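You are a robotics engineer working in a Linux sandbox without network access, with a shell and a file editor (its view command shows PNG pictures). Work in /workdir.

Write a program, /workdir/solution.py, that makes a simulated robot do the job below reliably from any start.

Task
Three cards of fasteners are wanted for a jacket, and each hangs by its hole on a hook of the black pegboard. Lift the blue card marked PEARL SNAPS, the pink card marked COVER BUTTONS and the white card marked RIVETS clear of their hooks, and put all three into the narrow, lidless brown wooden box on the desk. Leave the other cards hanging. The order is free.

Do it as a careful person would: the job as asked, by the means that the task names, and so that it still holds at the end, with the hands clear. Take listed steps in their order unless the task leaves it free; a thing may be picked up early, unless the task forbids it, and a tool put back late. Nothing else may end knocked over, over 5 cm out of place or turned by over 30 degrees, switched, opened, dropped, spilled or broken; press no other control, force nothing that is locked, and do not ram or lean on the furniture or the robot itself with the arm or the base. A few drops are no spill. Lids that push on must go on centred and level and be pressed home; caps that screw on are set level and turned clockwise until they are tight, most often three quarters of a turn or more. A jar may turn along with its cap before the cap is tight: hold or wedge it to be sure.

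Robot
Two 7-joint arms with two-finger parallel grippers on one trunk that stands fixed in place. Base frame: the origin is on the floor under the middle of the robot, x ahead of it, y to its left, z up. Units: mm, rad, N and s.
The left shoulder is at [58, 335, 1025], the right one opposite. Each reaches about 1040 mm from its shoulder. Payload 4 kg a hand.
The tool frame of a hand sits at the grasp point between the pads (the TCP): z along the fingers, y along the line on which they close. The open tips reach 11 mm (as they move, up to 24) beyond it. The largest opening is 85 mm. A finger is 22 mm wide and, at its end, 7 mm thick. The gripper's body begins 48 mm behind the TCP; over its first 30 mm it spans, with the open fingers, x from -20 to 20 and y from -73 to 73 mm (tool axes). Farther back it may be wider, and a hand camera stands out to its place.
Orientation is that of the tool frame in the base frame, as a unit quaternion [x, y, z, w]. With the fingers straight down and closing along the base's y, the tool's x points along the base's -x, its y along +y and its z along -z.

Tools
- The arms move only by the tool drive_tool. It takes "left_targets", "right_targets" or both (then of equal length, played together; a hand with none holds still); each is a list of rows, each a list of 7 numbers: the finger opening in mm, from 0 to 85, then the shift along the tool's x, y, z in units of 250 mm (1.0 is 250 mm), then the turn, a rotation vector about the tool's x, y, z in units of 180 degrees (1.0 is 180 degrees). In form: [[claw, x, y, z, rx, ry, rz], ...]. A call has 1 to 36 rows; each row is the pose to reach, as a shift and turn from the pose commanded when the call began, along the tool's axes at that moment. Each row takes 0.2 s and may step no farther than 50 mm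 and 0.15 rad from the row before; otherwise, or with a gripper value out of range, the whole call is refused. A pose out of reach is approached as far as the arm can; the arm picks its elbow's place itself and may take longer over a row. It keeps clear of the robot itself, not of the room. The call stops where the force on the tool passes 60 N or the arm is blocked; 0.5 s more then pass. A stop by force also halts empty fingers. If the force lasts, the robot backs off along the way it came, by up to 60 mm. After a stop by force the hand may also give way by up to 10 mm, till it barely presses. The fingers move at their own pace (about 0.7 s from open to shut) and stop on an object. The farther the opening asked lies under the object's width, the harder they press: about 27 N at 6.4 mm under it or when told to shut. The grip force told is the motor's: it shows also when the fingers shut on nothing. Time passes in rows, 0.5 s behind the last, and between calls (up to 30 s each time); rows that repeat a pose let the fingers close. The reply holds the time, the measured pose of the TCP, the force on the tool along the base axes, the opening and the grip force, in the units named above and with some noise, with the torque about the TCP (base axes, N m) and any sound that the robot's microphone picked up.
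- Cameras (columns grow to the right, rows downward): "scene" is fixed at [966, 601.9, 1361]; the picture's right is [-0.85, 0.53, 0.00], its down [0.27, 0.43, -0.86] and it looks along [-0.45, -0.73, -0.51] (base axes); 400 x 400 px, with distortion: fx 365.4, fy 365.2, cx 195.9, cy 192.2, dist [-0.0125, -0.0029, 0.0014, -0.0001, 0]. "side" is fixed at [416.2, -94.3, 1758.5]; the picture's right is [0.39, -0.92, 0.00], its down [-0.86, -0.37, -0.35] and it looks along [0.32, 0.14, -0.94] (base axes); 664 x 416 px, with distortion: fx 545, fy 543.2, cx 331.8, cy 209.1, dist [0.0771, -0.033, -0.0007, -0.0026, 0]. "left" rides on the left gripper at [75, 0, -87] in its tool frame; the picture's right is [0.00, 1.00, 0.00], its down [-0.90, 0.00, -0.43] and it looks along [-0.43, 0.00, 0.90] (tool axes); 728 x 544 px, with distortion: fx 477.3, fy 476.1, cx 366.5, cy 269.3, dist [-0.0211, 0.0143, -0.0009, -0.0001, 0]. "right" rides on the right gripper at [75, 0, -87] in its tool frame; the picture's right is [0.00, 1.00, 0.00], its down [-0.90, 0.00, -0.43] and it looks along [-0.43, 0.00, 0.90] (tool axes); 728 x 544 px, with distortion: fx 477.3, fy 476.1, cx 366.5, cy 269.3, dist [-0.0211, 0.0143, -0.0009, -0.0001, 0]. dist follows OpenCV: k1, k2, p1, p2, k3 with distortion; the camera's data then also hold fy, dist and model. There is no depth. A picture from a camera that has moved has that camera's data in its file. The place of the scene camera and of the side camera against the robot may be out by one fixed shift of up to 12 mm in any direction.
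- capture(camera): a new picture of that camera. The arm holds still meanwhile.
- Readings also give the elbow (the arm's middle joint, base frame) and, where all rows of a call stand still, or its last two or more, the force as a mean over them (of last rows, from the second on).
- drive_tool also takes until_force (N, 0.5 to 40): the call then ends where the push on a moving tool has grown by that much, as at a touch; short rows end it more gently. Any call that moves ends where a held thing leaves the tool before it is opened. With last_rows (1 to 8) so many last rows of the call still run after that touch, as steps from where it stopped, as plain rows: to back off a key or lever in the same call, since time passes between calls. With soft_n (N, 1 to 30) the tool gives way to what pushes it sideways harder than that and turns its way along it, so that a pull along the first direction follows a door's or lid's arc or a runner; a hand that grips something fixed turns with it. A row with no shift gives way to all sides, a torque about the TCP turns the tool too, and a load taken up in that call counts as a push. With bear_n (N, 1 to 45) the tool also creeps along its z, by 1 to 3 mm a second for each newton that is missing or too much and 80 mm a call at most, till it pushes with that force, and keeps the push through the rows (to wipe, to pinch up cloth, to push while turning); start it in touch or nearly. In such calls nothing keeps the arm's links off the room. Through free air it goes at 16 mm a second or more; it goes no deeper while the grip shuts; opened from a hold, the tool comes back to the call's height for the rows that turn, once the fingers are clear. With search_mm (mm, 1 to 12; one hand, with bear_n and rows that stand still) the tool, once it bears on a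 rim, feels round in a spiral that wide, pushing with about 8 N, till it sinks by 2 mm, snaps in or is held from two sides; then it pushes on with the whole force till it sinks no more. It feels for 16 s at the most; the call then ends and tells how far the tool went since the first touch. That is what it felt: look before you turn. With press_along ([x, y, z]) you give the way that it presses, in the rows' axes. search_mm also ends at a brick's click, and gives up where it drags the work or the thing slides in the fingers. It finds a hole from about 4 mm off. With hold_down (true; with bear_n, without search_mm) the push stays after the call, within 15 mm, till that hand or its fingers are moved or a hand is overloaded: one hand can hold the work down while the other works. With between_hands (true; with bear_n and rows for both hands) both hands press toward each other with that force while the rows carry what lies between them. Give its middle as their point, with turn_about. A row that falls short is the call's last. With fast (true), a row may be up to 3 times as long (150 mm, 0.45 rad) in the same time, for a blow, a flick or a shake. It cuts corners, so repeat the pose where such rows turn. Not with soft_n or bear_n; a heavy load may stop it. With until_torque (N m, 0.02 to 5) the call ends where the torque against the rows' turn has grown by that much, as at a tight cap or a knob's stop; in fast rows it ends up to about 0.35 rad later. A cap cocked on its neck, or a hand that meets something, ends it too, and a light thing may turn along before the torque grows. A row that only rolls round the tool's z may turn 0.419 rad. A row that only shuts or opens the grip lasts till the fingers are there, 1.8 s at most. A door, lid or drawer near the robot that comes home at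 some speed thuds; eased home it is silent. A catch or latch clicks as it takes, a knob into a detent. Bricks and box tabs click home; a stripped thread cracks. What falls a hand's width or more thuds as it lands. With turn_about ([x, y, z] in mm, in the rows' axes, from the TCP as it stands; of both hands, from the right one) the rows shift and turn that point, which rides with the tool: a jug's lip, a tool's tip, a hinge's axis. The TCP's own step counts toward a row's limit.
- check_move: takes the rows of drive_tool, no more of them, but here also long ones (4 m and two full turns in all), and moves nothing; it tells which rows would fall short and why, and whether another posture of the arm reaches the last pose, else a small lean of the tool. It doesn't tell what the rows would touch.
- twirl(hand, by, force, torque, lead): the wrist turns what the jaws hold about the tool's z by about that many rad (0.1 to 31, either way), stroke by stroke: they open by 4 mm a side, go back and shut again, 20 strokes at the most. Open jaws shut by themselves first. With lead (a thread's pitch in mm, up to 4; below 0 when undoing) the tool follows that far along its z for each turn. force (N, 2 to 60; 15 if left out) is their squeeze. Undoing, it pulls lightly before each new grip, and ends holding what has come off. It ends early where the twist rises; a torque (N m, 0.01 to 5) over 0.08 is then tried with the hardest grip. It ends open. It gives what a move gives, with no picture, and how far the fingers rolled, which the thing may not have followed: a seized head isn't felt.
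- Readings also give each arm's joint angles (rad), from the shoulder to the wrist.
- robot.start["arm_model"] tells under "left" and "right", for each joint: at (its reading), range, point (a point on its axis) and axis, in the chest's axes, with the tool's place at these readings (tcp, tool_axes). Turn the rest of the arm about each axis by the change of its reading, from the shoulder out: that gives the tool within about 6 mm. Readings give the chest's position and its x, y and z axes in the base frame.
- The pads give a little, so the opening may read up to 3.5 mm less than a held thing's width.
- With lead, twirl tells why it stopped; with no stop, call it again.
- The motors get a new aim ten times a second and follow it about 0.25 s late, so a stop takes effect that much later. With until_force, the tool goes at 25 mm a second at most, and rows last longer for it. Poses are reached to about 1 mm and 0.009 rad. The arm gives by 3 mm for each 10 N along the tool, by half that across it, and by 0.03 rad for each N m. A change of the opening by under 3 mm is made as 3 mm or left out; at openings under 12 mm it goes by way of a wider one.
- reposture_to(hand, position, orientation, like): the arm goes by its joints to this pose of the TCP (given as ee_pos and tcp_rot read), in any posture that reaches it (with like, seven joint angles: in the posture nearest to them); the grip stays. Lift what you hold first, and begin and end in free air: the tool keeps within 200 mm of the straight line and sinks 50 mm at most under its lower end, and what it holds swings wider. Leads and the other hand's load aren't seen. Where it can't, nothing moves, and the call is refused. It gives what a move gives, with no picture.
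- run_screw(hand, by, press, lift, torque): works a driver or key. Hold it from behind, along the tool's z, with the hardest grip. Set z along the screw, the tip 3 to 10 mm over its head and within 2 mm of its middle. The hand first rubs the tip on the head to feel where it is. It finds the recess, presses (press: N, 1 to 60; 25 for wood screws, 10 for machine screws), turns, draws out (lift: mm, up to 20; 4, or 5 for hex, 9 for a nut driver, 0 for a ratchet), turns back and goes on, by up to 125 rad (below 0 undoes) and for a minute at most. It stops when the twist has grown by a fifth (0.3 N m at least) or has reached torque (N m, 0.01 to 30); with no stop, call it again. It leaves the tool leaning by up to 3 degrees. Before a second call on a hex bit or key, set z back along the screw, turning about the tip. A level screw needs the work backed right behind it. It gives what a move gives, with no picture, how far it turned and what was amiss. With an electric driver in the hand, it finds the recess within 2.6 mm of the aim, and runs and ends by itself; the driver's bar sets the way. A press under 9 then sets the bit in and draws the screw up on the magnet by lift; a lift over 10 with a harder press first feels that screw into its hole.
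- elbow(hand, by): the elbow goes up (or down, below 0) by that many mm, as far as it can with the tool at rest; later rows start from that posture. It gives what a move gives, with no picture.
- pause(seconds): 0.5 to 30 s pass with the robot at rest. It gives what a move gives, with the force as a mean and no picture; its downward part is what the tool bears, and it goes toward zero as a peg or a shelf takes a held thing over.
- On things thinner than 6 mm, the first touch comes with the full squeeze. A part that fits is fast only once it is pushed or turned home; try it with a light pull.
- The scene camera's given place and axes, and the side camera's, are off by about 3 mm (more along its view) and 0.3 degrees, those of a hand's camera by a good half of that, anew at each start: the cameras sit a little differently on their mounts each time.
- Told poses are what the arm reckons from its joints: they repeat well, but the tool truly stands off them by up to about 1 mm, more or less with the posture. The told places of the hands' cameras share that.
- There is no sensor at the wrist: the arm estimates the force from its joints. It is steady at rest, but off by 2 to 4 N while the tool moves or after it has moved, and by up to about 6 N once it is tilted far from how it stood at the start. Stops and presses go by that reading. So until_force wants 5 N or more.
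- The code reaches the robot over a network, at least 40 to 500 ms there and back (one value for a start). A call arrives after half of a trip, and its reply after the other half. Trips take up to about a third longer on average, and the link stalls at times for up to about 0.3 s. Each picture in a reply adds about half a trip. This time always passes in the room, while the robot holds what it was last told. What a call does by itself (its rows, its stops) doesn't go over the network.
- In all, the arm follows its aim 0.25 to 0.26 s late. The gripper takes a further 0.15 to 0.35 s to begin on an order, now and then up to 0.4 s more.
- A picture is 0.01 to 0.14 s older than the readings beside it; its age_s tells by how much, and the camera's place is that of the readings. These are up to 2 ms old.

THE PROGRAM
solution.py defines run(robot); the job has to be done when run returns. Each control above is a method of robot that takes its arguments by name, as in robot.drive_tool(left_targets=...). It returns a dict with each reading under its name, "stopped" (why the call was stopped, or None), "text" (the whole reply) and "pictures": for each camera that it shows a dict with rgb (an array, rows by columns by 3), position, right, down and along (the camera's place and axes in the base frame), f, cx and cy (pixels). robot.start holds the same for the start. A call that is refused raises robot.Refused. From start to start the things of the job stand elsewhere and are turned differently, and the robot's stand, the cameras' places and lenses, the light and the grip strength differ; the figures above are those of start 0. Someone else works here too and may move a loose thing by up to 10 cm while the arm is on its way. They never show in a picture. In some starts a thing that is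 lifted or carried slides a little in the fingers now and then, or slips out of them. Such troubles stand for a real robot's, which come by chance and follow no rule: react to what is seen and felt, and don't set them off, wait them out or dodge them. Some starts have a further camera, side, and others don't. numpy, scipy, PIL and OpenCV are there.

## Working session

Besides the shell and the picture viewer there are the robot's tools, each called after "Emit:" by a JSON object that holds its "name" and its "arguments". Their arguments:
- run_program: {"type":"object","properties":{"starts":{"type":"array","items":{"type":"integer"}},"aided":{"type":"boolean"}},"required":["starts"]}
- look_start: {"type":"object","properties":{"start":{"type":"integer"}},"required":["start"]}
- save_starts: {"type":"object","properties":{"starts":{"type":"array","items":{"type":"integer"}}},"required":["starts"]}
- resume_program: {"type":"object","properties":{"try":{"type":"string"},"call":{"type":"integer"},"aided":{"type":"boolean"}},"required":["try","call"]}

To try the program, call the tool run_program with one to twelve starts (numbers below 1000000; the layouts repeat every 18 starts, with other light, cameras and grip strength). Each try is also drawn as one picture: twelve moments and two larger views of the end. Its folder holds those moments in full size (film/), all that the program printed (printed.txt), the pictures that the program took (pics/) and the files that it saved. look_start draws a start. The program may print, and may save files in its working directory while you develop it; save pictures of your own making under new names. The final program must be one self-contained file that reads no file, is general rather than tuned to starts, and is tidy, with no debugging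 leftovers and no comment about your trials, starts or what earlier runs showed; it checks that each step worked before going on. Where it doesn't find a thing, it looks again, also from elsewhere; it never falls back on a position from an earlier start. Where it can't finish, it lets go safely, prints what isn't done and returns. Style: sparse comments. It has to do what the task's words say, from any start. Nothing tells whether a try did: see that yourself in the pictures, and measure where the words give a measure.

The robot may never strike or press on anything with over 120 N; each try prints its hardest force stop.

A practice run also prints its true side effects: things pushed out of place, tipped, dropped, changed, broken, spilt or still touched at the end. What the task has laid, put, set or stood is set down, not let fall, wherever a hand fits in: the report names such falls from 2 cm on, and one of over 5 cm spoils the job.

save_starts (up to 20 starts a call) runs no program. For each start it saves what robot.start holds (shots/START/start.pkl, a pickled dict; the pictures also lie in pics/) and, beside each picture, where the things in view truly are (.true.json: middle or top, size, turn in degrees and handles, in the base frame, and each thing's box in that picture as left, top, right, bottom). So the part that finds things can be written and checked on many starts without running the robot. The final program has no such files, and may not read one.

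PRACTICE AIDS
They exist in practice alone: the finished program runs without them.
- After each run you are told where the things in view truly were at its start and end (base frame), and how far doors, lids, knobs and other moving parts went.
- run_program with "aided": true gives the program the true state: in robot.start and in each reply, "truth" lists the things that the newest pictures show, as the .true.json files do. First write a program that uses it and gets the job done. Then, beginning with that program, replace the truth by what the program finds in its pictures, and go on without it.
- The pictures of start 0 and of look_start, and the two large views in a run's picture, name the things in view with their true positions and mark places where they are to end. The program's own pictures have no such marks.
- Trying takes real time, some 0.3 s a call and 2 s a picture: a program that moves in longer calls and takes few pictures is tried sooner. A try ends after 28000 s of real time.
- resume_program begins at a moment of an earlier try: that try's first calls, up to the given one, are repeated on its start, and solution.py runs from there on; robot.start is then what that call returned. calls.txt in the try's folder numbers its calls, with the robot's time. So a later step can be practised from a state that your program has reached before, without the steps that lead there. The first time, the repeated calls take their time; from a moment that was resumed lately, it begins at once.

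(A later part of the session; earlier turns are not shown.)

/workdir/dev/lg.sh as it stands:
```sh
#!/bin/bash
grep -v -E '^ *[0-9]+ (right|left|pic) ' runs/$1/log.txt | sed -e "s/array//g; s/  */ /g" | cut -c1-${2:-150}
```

```bash
cd /workdir && dev/lg.sh 028_start1000 190 | head -90
```

```text
 5 survey 3 [None, 'RIVETS'] [ 862.16 -177.9 1058.96] [-0.71 0.7 0. ]
 6 box guess [ 787.8 -120.7 793.5] 0.64
 7 box True [ 788.09 -124.31 793.5 ] 0.76 ('err', ([-0.16, 1.13, -0.26]))
 8 box True [ 788.09 -124.31 793.5 ] 0.77 ('err', ([-0.16, 1.13, -0.26]))
 8 unmoved? 0.95 0.96
 8 inside PEARL SNAPS [1.57 0.58] [1.56 0.59]
 9 elbow right 0.11 (np.float64(0.5437367058521629), np.float64(0.011371534984369809))
 11 fallen 3 0.83 [ -26.04 -294.15 203.96] [-0.04 -0.03 1. ] ('err', ([1.34, 3.81, 1.16]), 763, 767, [760.0, 763.0])
 11 regrip None None 80 414.0
 12 slide True [([-26.04, 203.96]), ([ 81.86, 223.96])]
 13 elbow right 0.13 (np.float64(0.9954902162781495), np.float64(0.007047820703242518))
 13 elbow right 0.04 (np.float64(1.6375928491475074), np.float64(0.0066892721104466904))
 13 stopped in row 10 (right hand): the force on the tool changed by as much as was asked; the commanded pose now lies on the row's line, as far along as the tool got
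 13 chest axes: [[1.0, 0.0, 0.0], [0.0, 1.0, 0.0], [0.0, 0.0, 1.0]]
 16 fallen 3 0.57 [ 71.9 -295.84 222.79] [0. 0. 1.] ('err', ([-2.42, 2.12, 0.9 ]), 763, 763, [760.0, 763.0])
 16 regrip None None 80 414.0
 16 slide True [([ 71.9 , 222.79]), ([ 81.86, 222.79])]
 17 stopped in row 9 (right hand): the force on the tool changed by as much as was asked; the commanded pose now lies on the row's line, as far along as the tool got
 17 chest axes: [[1.0, 0.0, 0.0], [0.0, 1.0, 0.0], [0.0, 0.0, 1.0]]
 21 fallen 3 0.51 [ 80.01 -295.43 223.25] [-0. 0.01 1. ] ('err', ([-1.38, 2.53, 1.31]), 763, 764, [760.0, 763.0])
 22 regrip [39.86 -6.83 0. ] [-0.67 -0.74 0. ] 80 412.0
 22 chest axes: [[1.0, 0.0, 0.0], [0.0, 1.0, 0.0], [0.0, 0.0, 1.0]]
 22 bring trouble the hand did not get where it should
 26 fallen 3 0.51 [ 79.91 -295.85 223.12] [-0. 0. 1.] ('err', ([-1.47, 2.11, 1.18]), 763, 763, [760.0, 763.0])
 27 regrip [39.86 -6.83 0. ] [-0.67 -0.74 0. ] 80 414.0
 27 chest axes: [[1.0, 0.0, 0.0], [0.0, 1.0, 0.0], [0.0, 0.0, 1.0]]
 27 bring trouble the hand did not get where it should
 31 fallen 3 0.51 [ 79.98 -295.95 223.06] [ 0. -0. 1.] ('err', ([-1.41, 2.01, 1.12]), 763, 763, [760.0, 763.0])
 32 regrip [39.86 -6.83 0. ] [-0.67 -0.74 0. ] 80 414.0
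 32 chest axes: [[1.0, 0.0, 0.0], [0.0, 1.0, 0.0], [0.0, 0.0, 1.0]]
 32 bring trouble the hand did not get where it should
 36 fallen 3 0.51 [ 79.75 -295.96 222.89] [-0. -0. 1.] ('err', ([-1.64, 2. , 0.95]), 763, 763, [760.0, 763.0])
 37 regrip [ 39.86 -26.83 0. ] [-0.67 -0.74 0. ] 80 414.0
 37 chest axes: [[1.0, 0.0, 0.0], [0.0, 1.0, 0.0], [0.0, 0.0, 1.0]]
 37 bring trouble it has fallen, and the fingers missed it
 41 fallen 3 0.51 [ 80.13 -295.73 223.03] [0. 0. 1.] ('err', ([-1.25, 2.23, 1.1 ]), 763, 763, [760.0, 763.0])
 42 regrip [39.86 -6.83 0. ] [-0.67 -0.74 0. ] 80 414.0
 43 chest axes: [[1.0, 0.0, 0.0], [0.0, 1.0, 0.0], [0.0, 0.0, 1.0]]
 43 bring trouble the hand did not get where it should
 43 chest axes: [[1.0, 0.0, 0.0], [0.0, 1.0, 0.0], [0.0, 0.0, 1.0]]
 43 chest axes: [[1.0, 0.0, 0.0], [0.0, 1.0, 0.0], [0.0, 0.0, 1.0]]
 43 chest axes: [[1.0, 0.0, 0.0], [0.0, 1.0, 0.0], [0.0, 0.0, 1.0]]
 44 chest axes: [[1.0, 0.0, 0.0], [0.0, 1.0, 0.0], [0.0, 0.0, 1.0]]
 44 chest axes: [[1.0, 0.0, 0.0], [0.0, 1.0, 0.0], [0.0, 0.0, 1.0]]
 44 bring trouble it was not found on the pegboard
 44 chest axes: [[1.0, 0.0, 0.0], [0.0, 1.0, 0.0], [0.0, 0.0, 1.0]]
 44 chest axes: [[1.0, 0.0, 0.0], [0.0, 1.0, 0.0], [0.0, 0.0, 1.0]]
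 45 chest axes: [[1.0, 0.0, 0.0], [0.0, 1.0, 0.0], [0.0, 0.0, 1.0]]
 45 chest axes: [[1.0, 0.0, 0.0], [0.0, 1.0, 0.0], [0.0, 0.0, 1.0]]
 45 chest axes: [[1.0, 0.0, 0.0], [0.0, 1.0, 0.0], [0.0, 0.0, 1.0]]
 45 bring trouble it was not found on the pegboard
 45 chest axes: [[1.0, 0.0, 0.0], [0.0, 1.0, 0.0], [0.0, 0.0, 1.0]]
 45 chest axes: [[1.0, 0.0, 0.0], [0.0, 1.0, 0.0], [0.0, 0.0, 1.0]]
 46 chest axes: [[1.0, 0.0, 0.0], [0.0, 1.0, 0.0], [0.0, 0.0, 1.0]]
 46 chest axes: [[1.0, 0.0, 0.0], [0.0, 1.0, 0.0], [0.0, 0.0, 1.0]]
 46 chest axes: [[1.0, 0.0, 0.0], [0.0, 1.0, 0.0], [0.0, 0.0, 1.0]]
 46 bring trouble it was not found on the pegboard
 46 chest axes: [[1.0, 0.0, 0.0], [0.0, 1.0, 0.0], [0.0, 0.0, 1.0]]
 46 chest axes: [[1.0, 0.0, 0.0], [0.0, 1.0, 0.0], [0.0, 0.0, 1.0]]
 47 chest axes: [[1.0, 0.0, 0.0], [0.0, 1.0, 0.0], [0.0, 0.0, 1.0]]
 47 chest axes: [[1.0, 0.0, 0.0], [0.0, 1.0, 0.0], [0.0, 0.0, 1.0]]
 47 chest axes: [[1.0, 0.0, 0.0], [0.0, 1.0, 0.0], [0.0, 0.0, 1.0]]
 47 bring trouble it was not found on the pegboard
 48 fallen 3 0.0 None None 
 50 fallen 3 0.0 None None 
 51 box True [ 784.81 -121.22 793.5 ] 0.77 ('err', ([-0.29, 5.63, -0.36]))
 51 unmoved? 0.96 0.97
 51 inside COVER BUTTONS [1.56 0.59] [1.56 0.58]
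 52 fallen 3 0.0 None None 
 53 fallen 3 0.0 None None 
 54 box True [ 788.15 -124.66 793.5 ] 0.79 ('err', ([-0.36, 0.84, -0.26]))
 54 unmoved? 0.95 0.97
 54 inside COVER BUTTONS [1.56 0.59] [1.55 0.59]
 55 face RIVETS 3 [None, 'RIVETS', 'COVER BUTTONS']
 56 card [ 827.56 -149.61 1012.89] [ 0. -1.61 0. ] [ 0.46 0. 44.5 ] [-0.7 0.71 0. ] ('err', ([0.74, 0.89, 1.3 ]))
 56 pinch 40 [3.42 5.5 5.5 5.5 5.5 5.5 5.5 5.5 5.5 5.5 ]
 57 held [-26.98 0. 28.83] [ 0. -0. 2.86] ('true', ([-26.9 , 0.76, 25.87]))
 57 unmoved? 0.96 0.98
 57 laying Laying(way=-1, side=1, lean_deg=26, tilt_deg=7, along=0) 90.62
 58 held None None ('true', ([-25.98, 0.05, 25.96]))
 58 unmoved? 0.96 0.97
 58 unmoved? 0.91 0.97
 59 box True [ 785.13 -121.32 793.5 ] 0.74 ('err', ([-0.14, 5.33, -0.67]))
 59 unmoved? 0.96 0.8
 59 inside RIVETS [1.55 0.59] [1.15 0.88]
```

View /workdir/runs/028_start1000/film.png

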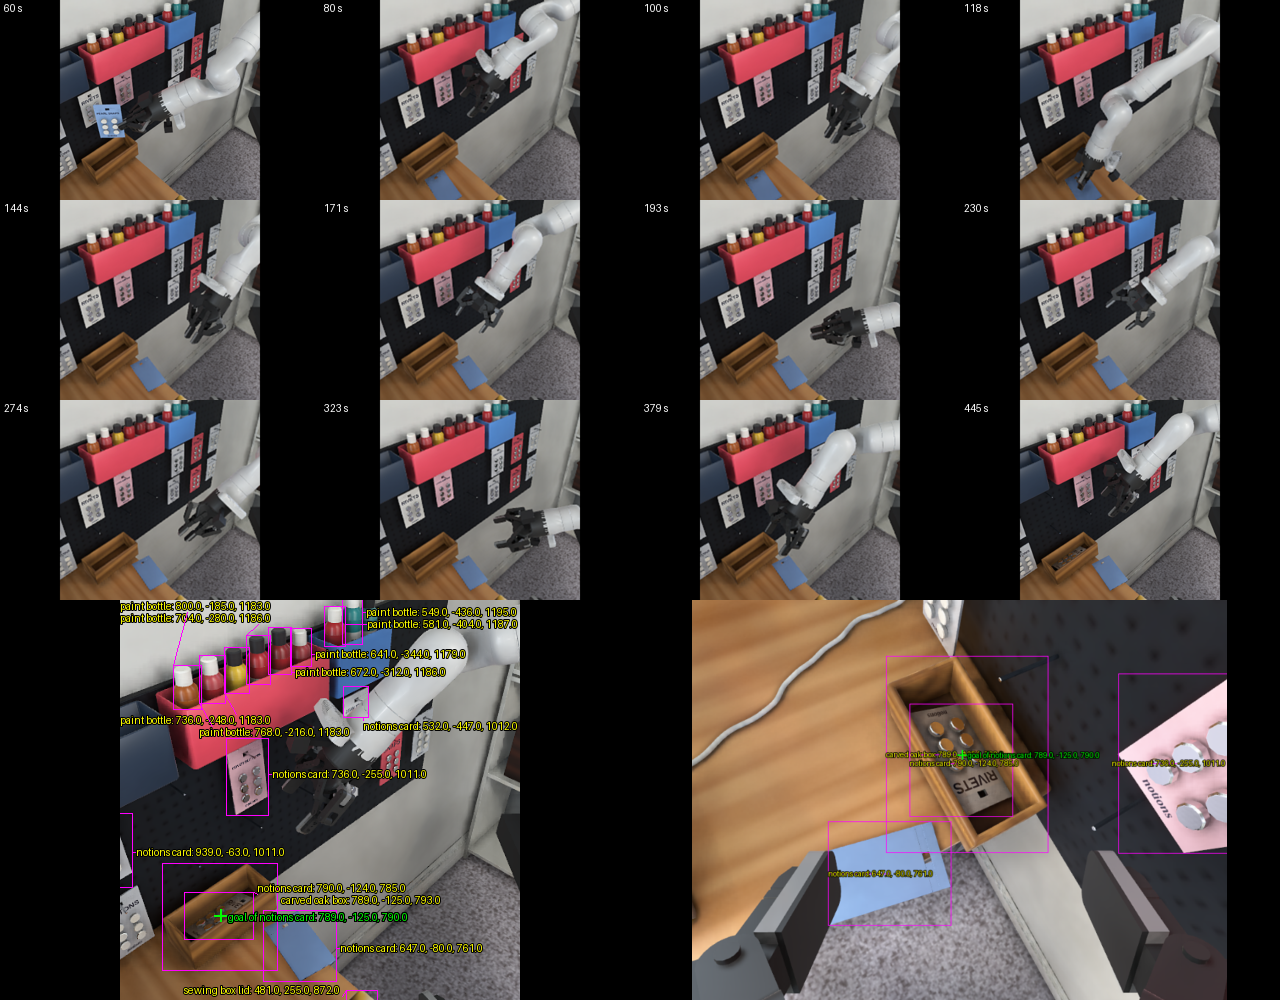

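```bash
cd /workdir && grep -n -E '^ *(1[23]|2[2-3]) (right|elbow|bring|regrip|slide)' runs/028_start1000/log.txt | sed -e "s/array//g; s/  */ /g" | cut -c1-220; echo; grep -n -E '^ *(37|43|44) (right|elbow|bring|regrip|slide)' runs/028_start1000/log.txt | sed -e "s/array//g; s/  */ /g" | cut -c1-220
```

```text
32: 12 slide True [([-26.04, 203.96]), ([ 81.86, 223.96])]
33: 13 right 103.6 [590.9 -21.3 986.7] off 0.5 0.011 [ 0.24 0.47 -0.39 1.66 0.34 0.5 0.56] sw 0.21 [-1.4 -0.5 -1.1] 20.5 0.1 
34: 13 right 105.6 [669.6 -15.4 954.6] off 1.0 0.006 [ 0.17 0.72 -0.56 1.34 0.56 0.72 1.26] sw 0.40 [ 0.8 -1.6 -1.9] 20.5 0.1 
35: 13 elbow right 0.13 (np.float64(0.9954902162781495), np.float64(0.007047820703242518))
36: 13 right 109.3 [735.1 -10.7 927.1] off 1.3 0.006 [ 0.31 0.88 -0.31 0.99 0.31 0.88 2.14] sw 0.28 [-1.5 -0.5 -2.3] 20.5 0.0 
37: 13 elbow right 0.04 (np.float64(1.6375928491475074), np.float64(0.0066892721104466904))
38: 13 right 112.4 [735. -10.3 927.5] off 1.6 0.007 [ 0.44 0.86 -0.01 1. 0.01 0.86 2.3 ] sw 0.04 [-0.7 -0.6 -1.9] 0.0 15.9 
39: 13 right 118.4 [734.2 -9.9 797.7] off 1.9 0.004 [ 0.44 1. -0.01 1.14 0. 0.57 2.3 ] sw 0.03 [-0.7 -0.6 -1.5] 0.0 15.5 
40: 13 right 121.0 [735.4 -9.5 787.9] off 10.5 0.005 [ 0.44 1.02 -0.01 1.14 0.01 0.56 2.3 ] sw 0.04 [-0.4 -0.3 -0.9] 0.0 15.3 stopped in row 10 (right hand): the force on the tool changed by as much as was asked; the com
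42: 13 right 124.5 [648.9 -68.6 787.3] off 5.1 0.023 [ 0.38 0.83 -0.04 1.62 0.05 0.25 2.3 ] sw 0.06 [2.7 2.5 8. ] 0.0 15.6 
43: 13 right 126.9 [644.5 -72.5 917.4] off 10.5 0.000 [ 0.36 0.62 -0.07 1.51 0.05 0.59 2.3 ] sw 0.07 [-0.3 0.5 -3.7] 0.0 15.2 
45: 13 right 128.8 [644.7 -72.7 916.9] off 0.6 0.002 [ 0.36 0.63 -0.07 1.51 0.05 0.59 2.3 ] sw 0.07 [-0.3 0.5 -3.8] 84.9 0.0 
46: 13 right 131.1 [641.8 -93.4 951.2] off 0.4 0.007 [ 0.48 0.53 0.16 1.61 -0.18 0.52 1.71] sw -0.06 [-0.6 0.3 -2.5] 84.9 0.2 
47: 13 right 133.2 [ 638.9 -114.3 985.2] off 0.8 0.002 [ 0.62 0.45 0.37 1.68 -0.36 0.48 1.07] sw -0.16 [ 1.5 0.2 -3.6] 84.9 0.1 
48: 13 right 135.1 [ 636.2 -134.9 1017.7] off 1.4 0.007 [ 0.77 0.39 0.61 1.75 -0.57 0.45 0.49] sw -0.24 [-0.7 -1.2 -3.4] 84.9 0.1 
50: 13 right 137.3 [ 675.3 -1.4 1019.3] off 0.8 0.003 [ 0.8 0.58 0.52 1.42 -0.56 0.6 0.42] sw -0.28 [-0.8 -2.5 -2.4] 84.9 0.1 
79: 22 regrip [39.86 -6.83 0. ] [-0.67 -0.74 0. ] 80 412.0
80: 22 right 186.1 [ 524.9 -40.6 1005.9] off 0.7 0.004 [1.42 0.32 0.89 2.09 0.13 0.07 0.65] sw -0.28 [ 1.5 1.1 -1.9] 20.1 0.0 
81: 22 right 188.2 [538.1 -55.2 993.5] off 0.4 0.004 [ 1.73 0.67 1.31 2.2 0.44 -0.17 0.98] sw -0.71 [ 0.5 0.7 -1.9] 20.1 0.0 
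82: 22 right 193.4 [551.7 -69.5 981. ] off 0.6 0.005 [ 1.66 0.81 1.09 2.23 -0.78 -0.41 2.88] sw -0.70 [ 1.4 -0.8 -2.5] 20.1 0.1 
83: 22 right 195.0 [553.5 -71.1 979. ] off 16.0 0.649 [ 1.67 0.86 1.08 2.22 -0.85 -0.43 3.06] sw -0.73 [ 0.8 0. -1.5] 20.1 0.0 
85: 22 bring trouble the hand did not get where it should
86: 22 right 197.2 [553.5 -71.6 978.9] off 0.5 0.000 [ 1.67 0.86 1.08 2.22 -0.85 -0.43 3.05] sw -0.73 [ 0.5 1.1 -2.2] 84.9 0.0 
87: 23 right 199.8 [582.9 -92.9 993.4] off 0.8 0.005 [ 1.36 0.52 0.87 2.15 -0.77 -0.3 2.32] sw -0.40 [ 0.8 -1.1 -2.4] 84.9 0.0 
88: 23 right 202.2 [ 612.1 -115.1 1006.4] off 0.9 0.007 [ 1.21 0.45 0.97 1.98 -1.16 0.16 1.85] sw -0.40 [ 0.1 -1.1 -1.8] 84.9 0.0 
89: 23 right 204.3 [ 636.8 -134.4 1018.6] off 0.4 0.008 [ 1.13 0.6 1.26 1.75 -1.12 0.75 0.91] sw -0.67 [ 0. 0. -1.4] 84.9 0.0 
91: 23 right 206.6 [ 675.1 -1.1 1018.8] off 0.4 0.005 [ 1.09 0.76 1.14 1.43 -1.12 0.87 0.75] sw -0.76 [-0.5 -1.2 -1.2] 84.9 0.1 

133: 37 regrip [ 39.86 -26.83 0. ] [-0.67 -0.74 0. ] 80 414.0
134: 37 right 274.4 [ 527.1 -44.1 1007.2] off 1.0 0.006 [ 1.51 0.35 1.04 2.1 -0.9 0.1 1.66] sw -0.35 [ 0.5 -0.6 -2.5] 19.5 0.0 
135: 37 right 276.5 [542.9 -62.2 994.1] off 0.2 0.006 [ 1.58 0.53 1.05 2.2 -0.59 -0.22 2.08] sw -0.48 [-0.1 0.7 -2.1] 19.5 0.0 
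136: 37 right 279.3 [558.1 -79.5 981.4] off 0.5 0.006 [ 1.66 0.84 1.14 2.24 -0.63 -0.39 2.74] sw -0.75 [ 1.3 -0.6 -2.8] 19.5 0.0 
137: 37 right 281.3 [571.4 -94.4 971. ] off 0.8 0.007 [ 1.75 1.32 1.39 2.2 -0.31 -0.25 2.82] sw -1.25 [-0.2 0. -2.4] 19.5 0.1 
138: 37 right 283.4 [ 584.3 -109.9 960.4] off 0.8 0.005 [ 1.77 1.71 1.51 2.1 0.18 -0.07 2.81] sw -1.62 [ 0.2 0. -2.7] 19.5 0.1 
139: 37 right 285.6 [ 584.5 -109.6 940.8] off 156.8 0.008 [ 1.77 1.76 1.49 2.09 0.16 -0.06 2.77] sw -1.64 [ 1.1 -0.6 -1.7] 19.5 0.1 
141: 37 right 286.6 [ 584.5 -109.6 941. ] off 0.2 0.000 [ 1.77 1.76 1.49 2.09 0.16 -0.06 2.77] sw -1.64 [ 1.1 -0.6 -1.6] 19.5 0.0 
142: 37 right 287.7 [ 584.5 -110.4 960.1] off 0.5 0.003 [ 1.77 1.71 1.51 2.11 0.2 -0.07 2.79] sw -1.63 [ 0.6 -0.3 -4.9] 19.5 0.1 
143: 37 bring trouble it has fallen, and the fingers missed it
144: 37 right 289.5 [ 584.4 -110.3 959.9] off 0.5 0.004 [ 1.77 1.72 1.51 2.11 0.2 -0.07 2.79] sw -1.63 [ 0.7 -0.3 -5. ] 85.2 0.1 
158: 43 right 314.0 [ 524.4 -41.3 1005.9] off 0.8 0.008 [ 1.46 0.33 0.95 2.09 -0.33 0.07 1.1 ] sw -0.30 [-0.7 -0.5 -1.2] 20.5 0.1 
159: 43 right 316.1 [537.8 -56.1 994.5] off 1.0 0.006 [ 1.69 0.61 1.23 2.2 0.02 -0.16 1.43] sw -0.62 [ 0.6 0. -3. ] 20.5 0.0 
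160: 43 right 320.6 [551.2 -69.5 982.2] off 0.8 0.008 [ 1.66 0.8 1.09 2.23 -0.78 -0.41 2.9 ] sw -0.69 [ 2. -0.9 -1.8] 20.5 0.0 
161: 43 right 321.7 [554. -72.2 979.6] off 15.7 0.653 [ 1.67 0.85 1.09 2.22 -0.82 -0.42 3.04] sw -0.73 [ 0.4 -0.8 -2.2] 20.5 0.2 
163: 43 bring trouble the hand did not get where it should
164: 43 right 323.5 [553.8 -71.8 979.5] off 0.5 0.004 [ 1.67 0.85 1.09 2.22 -0.82 -0.43 3.03] sw -0.73 [ 1.6 0.9 -5. ] 85.2 0.0 
165: 43 right 324.6 [553.8 -71.7 979.6] off 109.5 0.565 [ 1.67 0.85 1.09 2.22 -0.82 -0.43 3.03] sw -0.73 [ 1.6 0.8 -5. ] 85.2 0.1 
167: 43 right 325.8 [553.8 -71.7 979.6] off 145.4 0.565 [ 1.67 0.85 1.09 2.22 -0.82 -0.43 3.03] sw -0.73 [ 1.7 0.8 -5. ] 85.2 0.1 
169: 43 right 327.0 [553.8 -71.7 979.6] off 267.9 0.565 [ 1.67 0.85 1.09 2.22 -0.82 -0.43 3.03] sw -0.73 [ 1.6 0.8 -5. ] 85.2 0.0 
171: 44 right 328.1 [553.8 -71.7 979.6] off 69.7 0.565 [ 1.67 0.85 1.09 2.22 -0.82 -0.43 3.03] sw -0.73 [ 1.5 0.9 -5.1] 85.2 0.0 
173: 44 right 329.3 [553.8 -71.7 979.6] off 118.3 0.565 [ 1.67 0.85 1.09 2.22 -0.82 -0.43 3.03] sw -0.73 [ 1.6 0.8 -5.1] 85.2 0.2 
175: 44 bring trouble it was not found on the pegboard
176: 44 right 330.3 [553.8 -71.7 979.6] off 0.0 0.000 [ 1.67 0.85 1.09 2.22 -0.82 -0.43 3.03] sw -0.73 [ 1.5 0.9 -5.1] 85.2 0.1 
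177: 44 right 331.4 [553.8 -71.7 979.6] off 109.5 0.565 [ 1.67 0.85 1.09 2.22 -0.82 -0.43 3.03] sw -0.73 [ 1.5 0.9 -5.1] 85.2 0.0 
179: 44 right 332.6 [553.8 -71.7 979.6] off 145.4 0.565 [ 1.67 0.85 1.09 2.22 -0.82 -0.43 3.03] sw -0.73 [ 1.6 0.8 -5. ] 85.2 0.1 
```

```bash
cd /workdir && python3 - <<'E'
import re,glob,numpy as np
R=[]
for f in glob.glob('runs/01[4-8]_*/log.txt')+glob.glob('runs/027_*/log.txt'):
    for l in open(f):
        m=re.match(r' *\d+ right \S+ \[.*?\] off \S+ \S+ \[(.*?)\] sw (\S+)',l)
        if m: R.append([*map(float,m[1].split()),float(m[2])])
R=np.array(R); print(len(R)); np.set_printoptions(precision=2,suppress=True)
for p in (0,1,5,25,50,75,95,99,100): print(p,np.percentile(R,p,axis=0))
E
grep -E '^ *[0-9]+ (right|elbow)' runs/027_start1000/log.txt | sed -e "s/array//g; s/  */ /g" | cut -c1-112 | head -42; cat dev/rnd.py
```

```text
1746
0 [-1.11 -0.31 -1.46  0.52 -0.58 -0.69 -2.47 -0.79]
1 [-0.68 -0.16 -0.99  0.7  -0.47  0.01 -2.36 -0.57]
5 [-0.31  0.17 -0.75  0.83 -0.15  0.3  -2.14 -0.24]
25 [ 0.07  0.39 -0.4   1.26  0.54  0.5  -0.5   0.03]
50 [ 0.35  0.61 -0.22  1.6   1.07  0.65  0.41  0.14]
75 [ 0.58  0.81 -0.04  1.86  1.8   0.88  1.07  0.22]
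95 [0.84 1.07 0.39 2.3  2.54 1.34 1.66 0.55]
99 [1.09 1.15 0.94 2.39 2.85 1.51 2.04 0.78]
100 [1.37 1.26 1.19 2.45 2.96 1.96 2.55 1.1 ]
 5 right 13.6 [ 197.7 -535. 1087.9] off 0.3 0.004 [-1.02 -0.15 -0.03 1.86 -0.01 1.43 -2.15] sw 0.01 [ 0.5 -0.8 -
 7 right 16.9 [ 313.9 -431.7 1075.8] off 0.7 0.004 [-0.74 -0.19 -0.17 1.94 -0.16 1.26 -1.64] sw -0.04 [-1.5 -0.7
 7 right 19.2 [ 429.8 -328.5 1063.1] off 0.9 0.003 [-0.47 -0.09 -0.36 1.95 -0.15 0.93 -1.17] sw -0.03 [-1.4 0. -
 7 right 21.6 [ 546.5 -226. 1050.4] off 0.7 0.003 [-0.23 0.15 -0.52 1.85 0.22 0.63 -0.86] sw 0.12 [-0.9 -1.3 -2.
 7 right 24.2 [ 645.6 -138.3 1040. ] off 0.8 0.001 [ 0.01 0.4 -0.52 1.68 0.76 0.54 -0.67] sw 0.24 [ 0.5 -0.4 -2.
 8 right 28.5 [ 645.6 -138.4 1040. ] off 0.9 0.001 [ 0.01 0.4 -0.52 1.68 0.76 0.54 -0.67] sw 0.24 [ 0.9 0.7 -2.1
 8 right 30.8 [ 588.8 -176. 1048.9] off 1.2 0.004 [ 0.22 0.27 -0.44 1.93 1.26 0.7 -0.42] sw 0.15 [ 1.5 -0.5 -1.4
 8 right 32.9 [ 532.6 -213.5 1057.1] off 1.0 0.005 [ 0.39 0.26 -0.46 2.11 1.46 1.07 0.09] sw 0.15 [ 1.1 -0.5 -1.
 8 right 34.9 [ 483.9 -246.3 1064.2] off 0.9 0.005 [ 0.53 0.34 -0.5 2.23 1.46 1.42 0.62] sw 0.20 [ 1.2 -0.5 -2.2
 11 right 39.9 [ 523.9 -333.3 1056.1] off 1.3 0.006 [-0. -0.01 -0.25 2.37 2. 0.43 0.84] sw 0.01 [ 0.5 0.4 -2.8] 
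 12 right 43.2 [ 556.6 -268.6 1003.8] off 1.8 0.003 [ 0.13 0.28 -0.41 2.31 1.95 0.78 0.69] sw 0.14 [-2.4 0.9 -1.
 12 right 45.7 [ 588.6 -341. 993.5] off 1.2 0.001 [-0.1 0.31 -0.35 2.31 2.29 0.64 0.56] sw 0.13 [ 0.6 0.3 -1.8] 
 12 right 48.0 [ 625.8 -346.1 993.3] off 0.9 0.005 [-0.27 0.36 -0.4 2.23 2.6 0.52 0.49] sw 0.17 [-0.1 -1.5 -1.7]
 12 right 52.5 [ 603.6 -353. 1000.4] off 1.4 0.005 [-0.43 0.32 -0.49 2.29 2.8 0.49 0.38] sw 0.18 [ 2.4 0. -3.3] 
 12 right 53.9 [ 602.7 -353.1 1000.3] off 1.5 0.009 [-0.44 0.32 -0.49 2.3 2.81 0.49 0.37] sw 0.18 [-0.3 -0.7 -2.
 12 right 56.8 [ 575. -325.5 1003.5] off 1.0 0.004 [-0.34 0.26 -0.49 2.37 2.68 0.53 0.41] sw 0.15 [ 0.8 -2.3 -3.
 12 right 58.9 [ 554.4 -264.1 1004. ] off 1.1 0.004 [-0.09 0.24 -0.49 2.39 2.33 0.63 0.55] sw 0.14 [-0.2 -1.1 -2
 12 right 61.3 [ 708.4 -58.3 1028.9] off 0.5 0.006 [ 0.33 0.6 -0.43 1.66 1.69 0.7 1.25] sw 0.27 [ 0.3 -1.4 -3.2]
 12 elbow right 0.15 (np.float64(1.4294370500205054), np.float64(0.0049186535528335665))
 13 right 65.8 [ 628.6 34.5 1060. ] off 0.4 0.004 [ 0.61 0.53 -0.34 1.51 1.22 0.84 0.79] sw 0.21 [ 1.8 -0.1 -3.8
 13 right 67.8 [ 699.3 -24.6 1002.4] off 1.7 0.006 [ 0.44 0.62 -0.28 1.44 1.02 0.64 0.33] sw 0.20 [-0.7 -1. -2.9
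 13 right 70.5 [781.4 -95.9 937.1] off 2.0 0.005 [ 0.25 0.81 -0.28 1.24 0.72 0.59 0.02] sw 0.23 [-1. -1.3 -2.8] 
 13 right 75.8 [ 787.7 -103.5 850.3] off 1.1 0.005 [ 0.29 0.91 -0.15 1.31 0.78 0.4 -0.1 ] sw 0.15 [ 0.5 -0.3 -0.
 13 right 78.2 [ 787.9 -103.6 850.1] off 0.8 0.005 [ 0.29 0.91 -0.15 1.31 0.78 0.4 -0.1 ] sw 0.14 [-0.5 0. -0.7]
 13 right 80.9 [780.6 -90.1 881.6] off 1.0 0.005 [ 0.29 0.87 -0.2 1.29 0.78 0.47 -0.1 ] sw 0.18 [ 0.3 -0.5 -3.9]
 13 right 82.5 [774.5 -79.8 964.4] off 1.6 0.003 [ 0.27 0.78 -0.29 1.2 0.7 0.66 0.03] sw 0.24 [-0.4 -0.7 -2.8] 1
 13 right 84.2 [774.4 -79.8 963.7] off 1.0 0.003 [ 0.27 0.78 -0.29 1.2 0.7 0.66 0.03] sw 0.24 [ 0.2 -0.4 -2.8] 8
 13 right 86.3 [ 642.6 -137. 1040.4] off 1.2 0.002 [ 0.24 0.35 -0.2 1.7 0.51 0.46 -0.47] sw 0.10 [ 0. -0.4 -2.3]
 14 right 88.6 [ 642.7 -136.9 1040. ] off 0.9 0.003 [ 0.24 0.35 -0.2 1.7 0.51 0.47 -0.47] sw 0.10 [-0.2 -0.7 -2.
 14 right 90.9 [ 618.9 -143.1 1049.1] off 1.8 0.005 [ 0.55 0.33 -0.06 1.82 1.13 0.64 -0.32] sw 0.04 [-0.1 -2. -2
 14 right 93.0 [ 595.3 -148.4 1056.2] off 0.9 0.006 [ 0.69 0.41 -0.12 1.85 1.38 1. 0.22] sw 0.07 [-0.1 -0.8 -1.5
 14 right 95.0 [ 575.8 -153.7 1063.4] off 0.8 0.004 [ 0.81 0.52 -0.11 1.84 1.43 1.3 0.82] sw 0.07 [ 1.2 -0.1 -3.
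 15 right 97.5 [ 618.3 -229.3 1056. ] off 1.5 0.004 [ 0.37 0.27 -0.14 2.05 1.67 0.62 1.05] sw 0.06 [ 1.3 -1.3 -0
 16 right 100.5 [ 647.9 -167.7 1004.5] off 2.2 0.005 [ 0.43 0.45 -0.17 1.97 1.81 0.68 0.89] sw 0.09 [ 0.9 -0.2 -
 16 right 102.2 [ 648.1 -164.8 1001.8] off 1.9 0.010 [ 0.43 0.46 -0.17 1.98 1.83 0.67 0.87] sw 0.10 [ 0.8 -1.2 -
 16 right 103.9 [ 680.4 -239. 991.7] off 2.0 0.010 [ 0.24 0.47 -0.14 2. 2.1 0.54 0.73] sw 0.09 [-1.5 -0.5 -0.8] 
 16 right 106.1 [ 719.3 -239.8 992.3] off 2.0 0.005 [ 0.08 0.51 -0.21 1.92 2.36 0.41 0.68] sw 0.13 [-0.2 -1.1 -2
 16 right 110.6 [ 700.2 -253.2 998.5] off 2.4 0.007 [-0.06 0.47 -0.31 1.99 2.53 0.4 0.6 ] sw 0.17 [ 0.8 -1. -1.5
 16 right 112.0 [ 700.1 -255.1 998.4] off 1.4 0.008 [-0.07 0.47 -0.32 1.99 2.53 0.41 0.59] sw 0.17 [-1. -3.5 -2.
 16 right 114.7 [ 675.4 -228.6 1002.5] off 1.7 0.006 [ 0.02 0.43 -0.3 2.05 2.44 0.44 0.62] sw 0.15 [ 1.5 -0.8 -2
 16 right 116.0 [ 654.9 -166.9 1002. ] off 1.6 0.004 [ 0.23 0.43 -0.26 2.04 2.19 0.53 0.73] sw 0.13 [-0.7 0.4 -2
 16 right 117.9 [ 710.6 -58.1 1028.8] off 2.2 0.011 [ 0.52 0.56 -0.13 1.66 1.61 0.55 1.22] sw 0.09 [ 0.2 -0.7 -2
import sys; sys.argv=[sys.argv[0]]+sys.argv[1:]
exec(open('/workdir/dev/fake2.py').read().split("if __name__")[0])
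rng=np.random.default_rng(int(sys.argv[1]))
for k in range(int(sys.argv[2])):
    while True:
        u,n,yaw=rng.uniform(-420,-235),rng.uniform(55,340),rng.uniform(0,180)
        a=math.radians(yaw); ax=np.array([math.cos(a),math.sin(a),0]); ay=np.cross(UP,ax)
        hu=95*abs(ax@U)+42*abs(ay@U); hn=95*abs(ax@N)+42*abs(ay@N)
        if n-hn>10 and n+hn<395 and u+hu<-185: break
    one(int(rng.integers(18)),(round(u),round(n),round(yaw)))
```

```bash
cd /workdir && python3 - <<'E'
import re,glob,numpy as np
for f in sorted(glob.glob('runs/01[4-8]_*/log.txt')+glob.glob('runs/02[3-7]_*/log.txt')):
    R=[];last=''
    for l in open(f):
        m=re.match(r' *\d+ right (\S+) \[.*?\] off \S+ \S+ \[(.*?)\] sw (\S+)',l)
        if m: R.append([*map(float,m[2].split()),float(m[3]),float(m[1])])
    R=np.array(R); bad=R[R[:,5]<0.2]
    print(f[5:18],'j6min',R[:,5].min(),'sw',R[:,7].min(),R[:,7].max(),'t',bad[:,8][:8])
E
grep -E '^ *[0-9]+ (right|elbow|pic|face|box)' runs/018_start120/log.txt | sed -e "s/array//g; s/  */ /g" | cut -c1-92 | head -16
```

```text
014_start19/l j6min 0.41 sw -0.02 0.66 t []
014_start20/l j6min 0.31 sw 0.02 0.67 t []
014_start22/l j6min 0.44 sw -0.08 0.66 t []
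014_start26/l j6min 0.25 sw -0.17 1.1 t []
014_start27/l j6min 0.36 sw 0.02 0.88 t []
014_start28/l j6min 0.36 sw 0.02 0.37 t []
014_start31/l j6min 0.09 sw -0.18 0.85 t [146.9 148.2 151.2]
014_start35/l j6min 0.31 sw -0.42 0.22 t []
016_start44/l j6min 0.28 sw -0.08 0.49 t []
017_start100/ j6min 0.21 sw -0.08 0.26 t []
017_start101/ j6min 0.32 sw -0.09 0.29 t []
017_start102/ j6min 0.3 sw -0.08 0.3 t []
017_start103/ j6min -0.52 sw -0.72 0.52 t [ 94.   97.   99.5 101.6 106.1 107.4 110.1 111.4]
017_start104/ j6min 0.23 sw -0.17 0.54 t []
017_start105/ j6min 0.3 sw -0.04 0.26 t []
017_start106/ j6min 0.24 sw -0.1 0.26 t []
017_start107/ j6min 0.34 sw -0.29 0.34 t []
017_start108/ j6min 0.08 sw -0.56 0.23 t [154.9 156.2 158.4]
017_start111/ j6min 0.2 sw -0.16 0.3 t []
017_start113/ j6min 0.36 sw -0.04 0.32 t []
017_start114/ j6min 0.22 sw -0.16 0.3 t []
018_start120/ j6min 0.32 sw -0.08 0.39 t []
018_start121/ j6min -0.69 sw -0.79 0.66 t [106.6 109.3 110.9 113.6 118.  119.2 121.6 122.8]
 1 pic ['left'] ['stopped', 'text', 'taken', 'truth', 'pictures']
 4 right 10.4 [ 426.7 -171.1 1063.6] off 0.0 0.000 [-0.27 0.35 -0.95 1.53 0.29 1.41 2.44] sw
 5 box guess [731.75 -40.94 793.5 ] 0.64
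 5 right 13.4 [ 489.2 -144.3 1055.1] off 0.5 0.004 [-0.13 0.31 -0.72 1.57 0.26 1.13 1.59] sw
 5 elbow right 0.15 (np.float64(0.3183171284661233), np.float64(0.0038488142523982996))
 5 right 17.0 [ 551.5 -118.7 1047.3] off 0.5 0.006 [ 0.21 0.28 -0.24 1.62 0.1 0.83 0.83] sw 
 5 right 18.9 [ 613.9 -92.6 1038.5] off 1.0 0.004 [ 0.38 0.33 -0.03 1.69 0.01 0.48 -0.01] sw
 5 pic ['left'] 
 5 pic ['right'] 
 6 box True [732.89 -40.09 793.5 ] 0.85 ('err', ([ 0.13, 0.04, -0.24]))
 6 right 20.8 [ 613.8 -92.5 1039. ] off 0.8 0.003 [ 0.38 0.33 -0.03 1.69 0.02 0.48 -0.01] sw
 6 right 22.8 [ 566.9 -146.7 1048.1] off 0.3 0.001 [ 0.79 0.2 0.23 1.94 0.89 0.5 -0.1 ] sw -
 6 right 24.8 [ 520.9 -201.4 1056.9] off 0.4 0.003 [1.01 0.2 0.25 2.12 1.32 0.88 0.19] sw -0
 6 right 26.6 [ 480.5 -248.5 1065. ] off 0.7 0.007 [1.1 0.29 0.2 2.25 1.4 1.2 0.66] sw -0.05
 6 pic ['right'] 
 8 face PEARL SNAPS 3 ['COVER BUTTONS', 'PEARL SNAPS', None]Traceback (most recent call last):
  File "<stdin>", line 7, in <module>
IndexError: too many indices for array: array is 1-dimensional, but 2 were indexed
```

```bash
cd /workdir && for r in 017_start103 018_start121; do grep -E '^ *[0-9]+ (right|elbow|face|box|laying|inside)' runs/$r/log.txt | sed -e "s/array//g; s/  */ /g" | cut -c1-105 | awk '{ if ($2!="right" || ($3>82 && $3<125)) print }' | sed -n '8,36p'; echo; done
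```

```text
 11 right 82.8 [ 642.7 -20.9 1039.6] off 0.9 0.007 [ 0.83 0.47 0.53 1.52 -0.49 0.6 0.38] sw -0.25 [-1. -1
 11 box True [755.87 39.61 793.5 ] 0.8 ('err', ([ 0.21, -1.95, -0.44]))
 11 inside PEARL SNAPS [1.57 0.62] [0.95 1.2 ]
 11 right 85.0 [ 642.8 -20.7 1039.3] off 0.8 0.004 [ 0.83 0.48 0.53 1.52 -0.49 0.6 0.38] sw -0.25 [-0.8 -
 12 right 87.3 [ 645. -67.3 1047.3] off 0.7 0.004 [1.13 0.49 0.76 1.63 0.11 0.46 0.6 ] sw -0.36 [-2. -4.2
 12 right 89.4 [ 647.9 -113. 1056.2] off 1.0 0.007 [1.34 0.65 0.99 1.68 0.58 0.5 0.89] sw -0.57 [-2.2 -1.
 12 right 91.2 [ 650.1 -153. 1062.3] off 1.3 0.006 [1.37 0.81 1.02 1.68 0.87 0.65 1.24] sw -0.68 [-4.1 -0
 12 face COVER BUTTONS 2 ['RIVETS', 'COVER BUTTONS']
 12 right 94.0 [ 690.5 -229.5 1055. ] off 0.8 0.004 [1.04 0.5 0.91 1.87 1.1 0.13 1.5 ] sw -0.43 [-2.3 -2.
 13 right 97.0 [ 721. -167.2 1003.8] off 1.4 0.004 [ 1.08 0.72 0.97 1.79 1.07 -0.01 1.38] sw -0.60 [-1.3 
 13 right 99.5 [ 752.1 -240.1 992.5] off 0.9 0.004 [ 0.95 0.8 1.09 1.8 1.04 -0.25 1.44] sw -0.72 [-2.8 -2
 13 right 101.6 [ 791.8 -242.2 993.2] off 0.5 0.004 [ 0.8 0.82 1.03 1.7 1.09 -0.4 1.5 ] sw -0.70 [-4.7 -3
 13 right 106.1 [ 771.8 -254.3 999.5] off 0.9 0.006 [ 0.81 0.79 1.08 1.78 1.05 -0.52 1.61] sw -0.70 [-2.8
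 13 right 107.4 [ 771.6 -256.6 1000.5] off 1.7 0.006 [ 0.8 0.79 1.08 1.79 1.05 -0.51 1.61] sw -0.70 [-4.8
 13 right 110.1 [ 747.5 -229.2 1003.4] off 1.1 0.006 [ 0.9 0.76 1.1 1.85 1.01 -0.47 1.64] sw -0.69 [-1.2 
 13 right 111.4 [ 727.2 -167.9 1003.7] off 0.3 0.005 [ 1.05 0.74 1.09 1.85 0.98 -0.33 1.6 ] sw -0.67 [-3.
 14 right 113.3 [ 749.5 32.5 1027.1] off 1.7 0.007 [0.91 0.75 0.38 1.32 0.93 0.45 1.68] sw -0.24 [-3. -3.
 14 laying Laying(way=-1, side=1, lean_deg=20, tilt_deg=0, along=0) 40.34
 14 right 116.5 [747.9 40.6 978.3] off 0.8 0.004 [ 0.39 0.77 -0.22 1.2 0.35 0.48 1.76] sw 0.19 [-2. -2.7 
 14 right 118.6 [746.2 47.7 928.7] off 0.5 0.002 [ 0.17 1.04 -0.47 0.78 -0.07 0.95 1.55] sw 0.46 [-0.5 -1
 14 elbow right 0.29 (np.float64(0.37022883658241473), np.float64(0.004049844778674297))
 14 right 124.5 [755.3 50.4 845.6] off 0.7 0.004 [ 0.22 1.13 -0.31 0.82 -0.26 0.83 1.7 ] sw 0.32 [-1.1 -2
 15 box True [755.32 39.82 793.5 ] 0.77 ('err', ([ 0.53, -1.47, -0.44]))
 15 inside COVER BUTTONS [0.95 1.2 ] [1.41 1. ]
 16 face RIVETS 2 [None, 'RIVETS']
 18 laying Laying(way=-1, side=1, lean_deg=20, tilt_deg=0, along=0) 47.32
 18 elbow right 0.24 (np.float64(0.6503457573235893), np.float64(0.0006732434902994273))
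 19 box True [755.38 39.53 793.5 ] 0.77 ('err', ([ 0.23, -1.46, -0.44]))
 19 inside RIVETS [1.41 1. ] [1.14 0.93]

 14 laying Laying(way=-1, side=1, lean_deg=20, tilt_deg=0, along=0) 31.8
 15 elbow right 0.24 (np.float64(1.4364271660412713), np.float64(0.00300963695769867))
 15 elbow right 0.15 (np.float64(1.7408078332463885), np.float64(0.004703174185535817))
 15 right 86.5 [757.5 52.5 837.6] off 1.6 0.006 [ 0.25 1.15 -0.16 0.8 -0.51 0.88 1.85] sw 0.19 [4.2 1.1 0
 15 right 87.8 [757.4 52.9 837.9] off 1.6 0.005 [ 0.25 1.15 -0.16 0.8 -0.5 0.88 1.85] sw 0.19 [ 4. 1.2 -0
 15 right 90.2 [745.3 50.3 871.2] off 1.9 0.005 [ 0.25 1.07 -0.16 0.86 -0.5 0.89 1.83] sw 0.19 [4.4 0.5 0
 15 right 91.6 [737.6 48.7 954.4] off 1.3 0.005 [ 0.27 0.97 -0.12 0.8 -0.49 1.03 1.75] sw 0.14 [ 4.1 -0.5
 15 right 93.2 [737.6 48.8 954.3] off 1.4 0.006 [ 0.27 0.98 -0.12 0.8 -0.5 1.03 1.75] sw 0.14 [ 4. -0.6 0
 15 right 95.0 [690.3 13.9 996.9] off 1.1 0.007 [ 0.43 0.67 0.09 1.24 -0.52 0.75 1.11] sw -0.03 [ 2.8 -0.
 15 right 96.6 [ 642.9 -19.9 1039.1] off 1.0 0.006 [ 0.8 0.47 0.48 1.51 -0.45 0.6 0.35] sw -0.22 [1.4 0.2
 16 box True [752.88 37.57 793.5 ] 0.73 ('err', ([-1.16, 1.39, -0.14]))
 16 inside PEARL SNAPS [1.62 0.57] [0.99 1.11]
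 16 right 98.4 [ 642.8 -19.8 1038.9] off 1.1 0.003 [ 0.8 0.47 0.48 1.51 -0.45 0.6 0.35] sw -0.22 [1.3 0.8
 16 right 100.5 [ 644.4 -65.5 1047.6] off 1.0 0.002 [1.1 0.48 0.72 1.63 0.16 0.46 0.56] sw -0.34 [-0.4 -0
 16 right 102.5 [ 645.6 -112. 1054.7] off 1.2 0.008 [1.33 0.63 0.95 1.69 0.64 0.51 0.83] sw -0.53 [-2.6 -
 16 right 104.3 [ 647.1 -151.6 1062.3] off 0.6 0.006 [1.35 0.78 0.97 1.69 0.91 0.68 1.21] sw -0.64 [-4.3 
 17 face COVER BUTTONS 2 ['RIVETS', 'COVER BUTTONS']
 17 right 106.6 [ 687.7 -226.7 1055.1] off 1.1 0.005 [1.04 0.5 0.92 1.88 1.16 0.12 1.43] sw -0.42 [-2.2 -
 17 right 109.3 [ 713.7 -170.1 1003.7] off 1.5 0.006 [ 1.13 0.76 1.14 1.86 1.1 -0.24 1.38] sw -0.72 [-1.3
 17 right 110.9 [ 747. -244.1 993. ] off 1.5 0.005 [ 0.95 0.83 1.19 1.85 1.03 -0.45 1.49] sw -0.79 [-1.6 
 17 right 113.6 [ 787.2 -240.7 993.3] off 0.5 0.002 [ 0.81 0.86 1.13 1.74 1.07 -0.59 1.55] sw -0.78 [-1.2
 17 right 118.0 [ 770.7 -257. 1000.2] off 0.8 0.005 [ 0.77 0.82 1.14 1.8 1.06 -0.69 1.65] sw -0.76 [-0.8 
 17 right 119.2 [ 770.3 -258.2 1000.2] off 1.3 0.004 [ 0.77 0.82 1.14 1.8 1.06 -0.69 1.65] sw -0.76 [-1.2
 18 right 121.6 [ 748.3 -235.1 1003.8] off 1.1 0.005 [ 0.87 0.79 1.18 1.86 1.04 -0.66 1.66] sw -0.76 [ 0.
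 18 right 122.8 [ 727. -174.3 1004.1] off 1.3 0.003 [ 1.03 0.78 1.18 1.88 1.02 -0.54 1.61] sw -0.75 [-0.1
 18 laying Laying(way=-1, side=1, lean_deg=20, tilt_deg=0, along=0) 40.4
 18 elbow right 0.09 (np.float64(1.877858878059631), np.float64(0.006052944251016343))
 20 box True [756.76 18.95 793.5 ] 0.62 ('err', ([-21. , 2.29, 0.56]))
 21 box True [752.97 38.7 793.5 ] 0.8 ('err', ([-0.89, 2.24, 0.56]))
```

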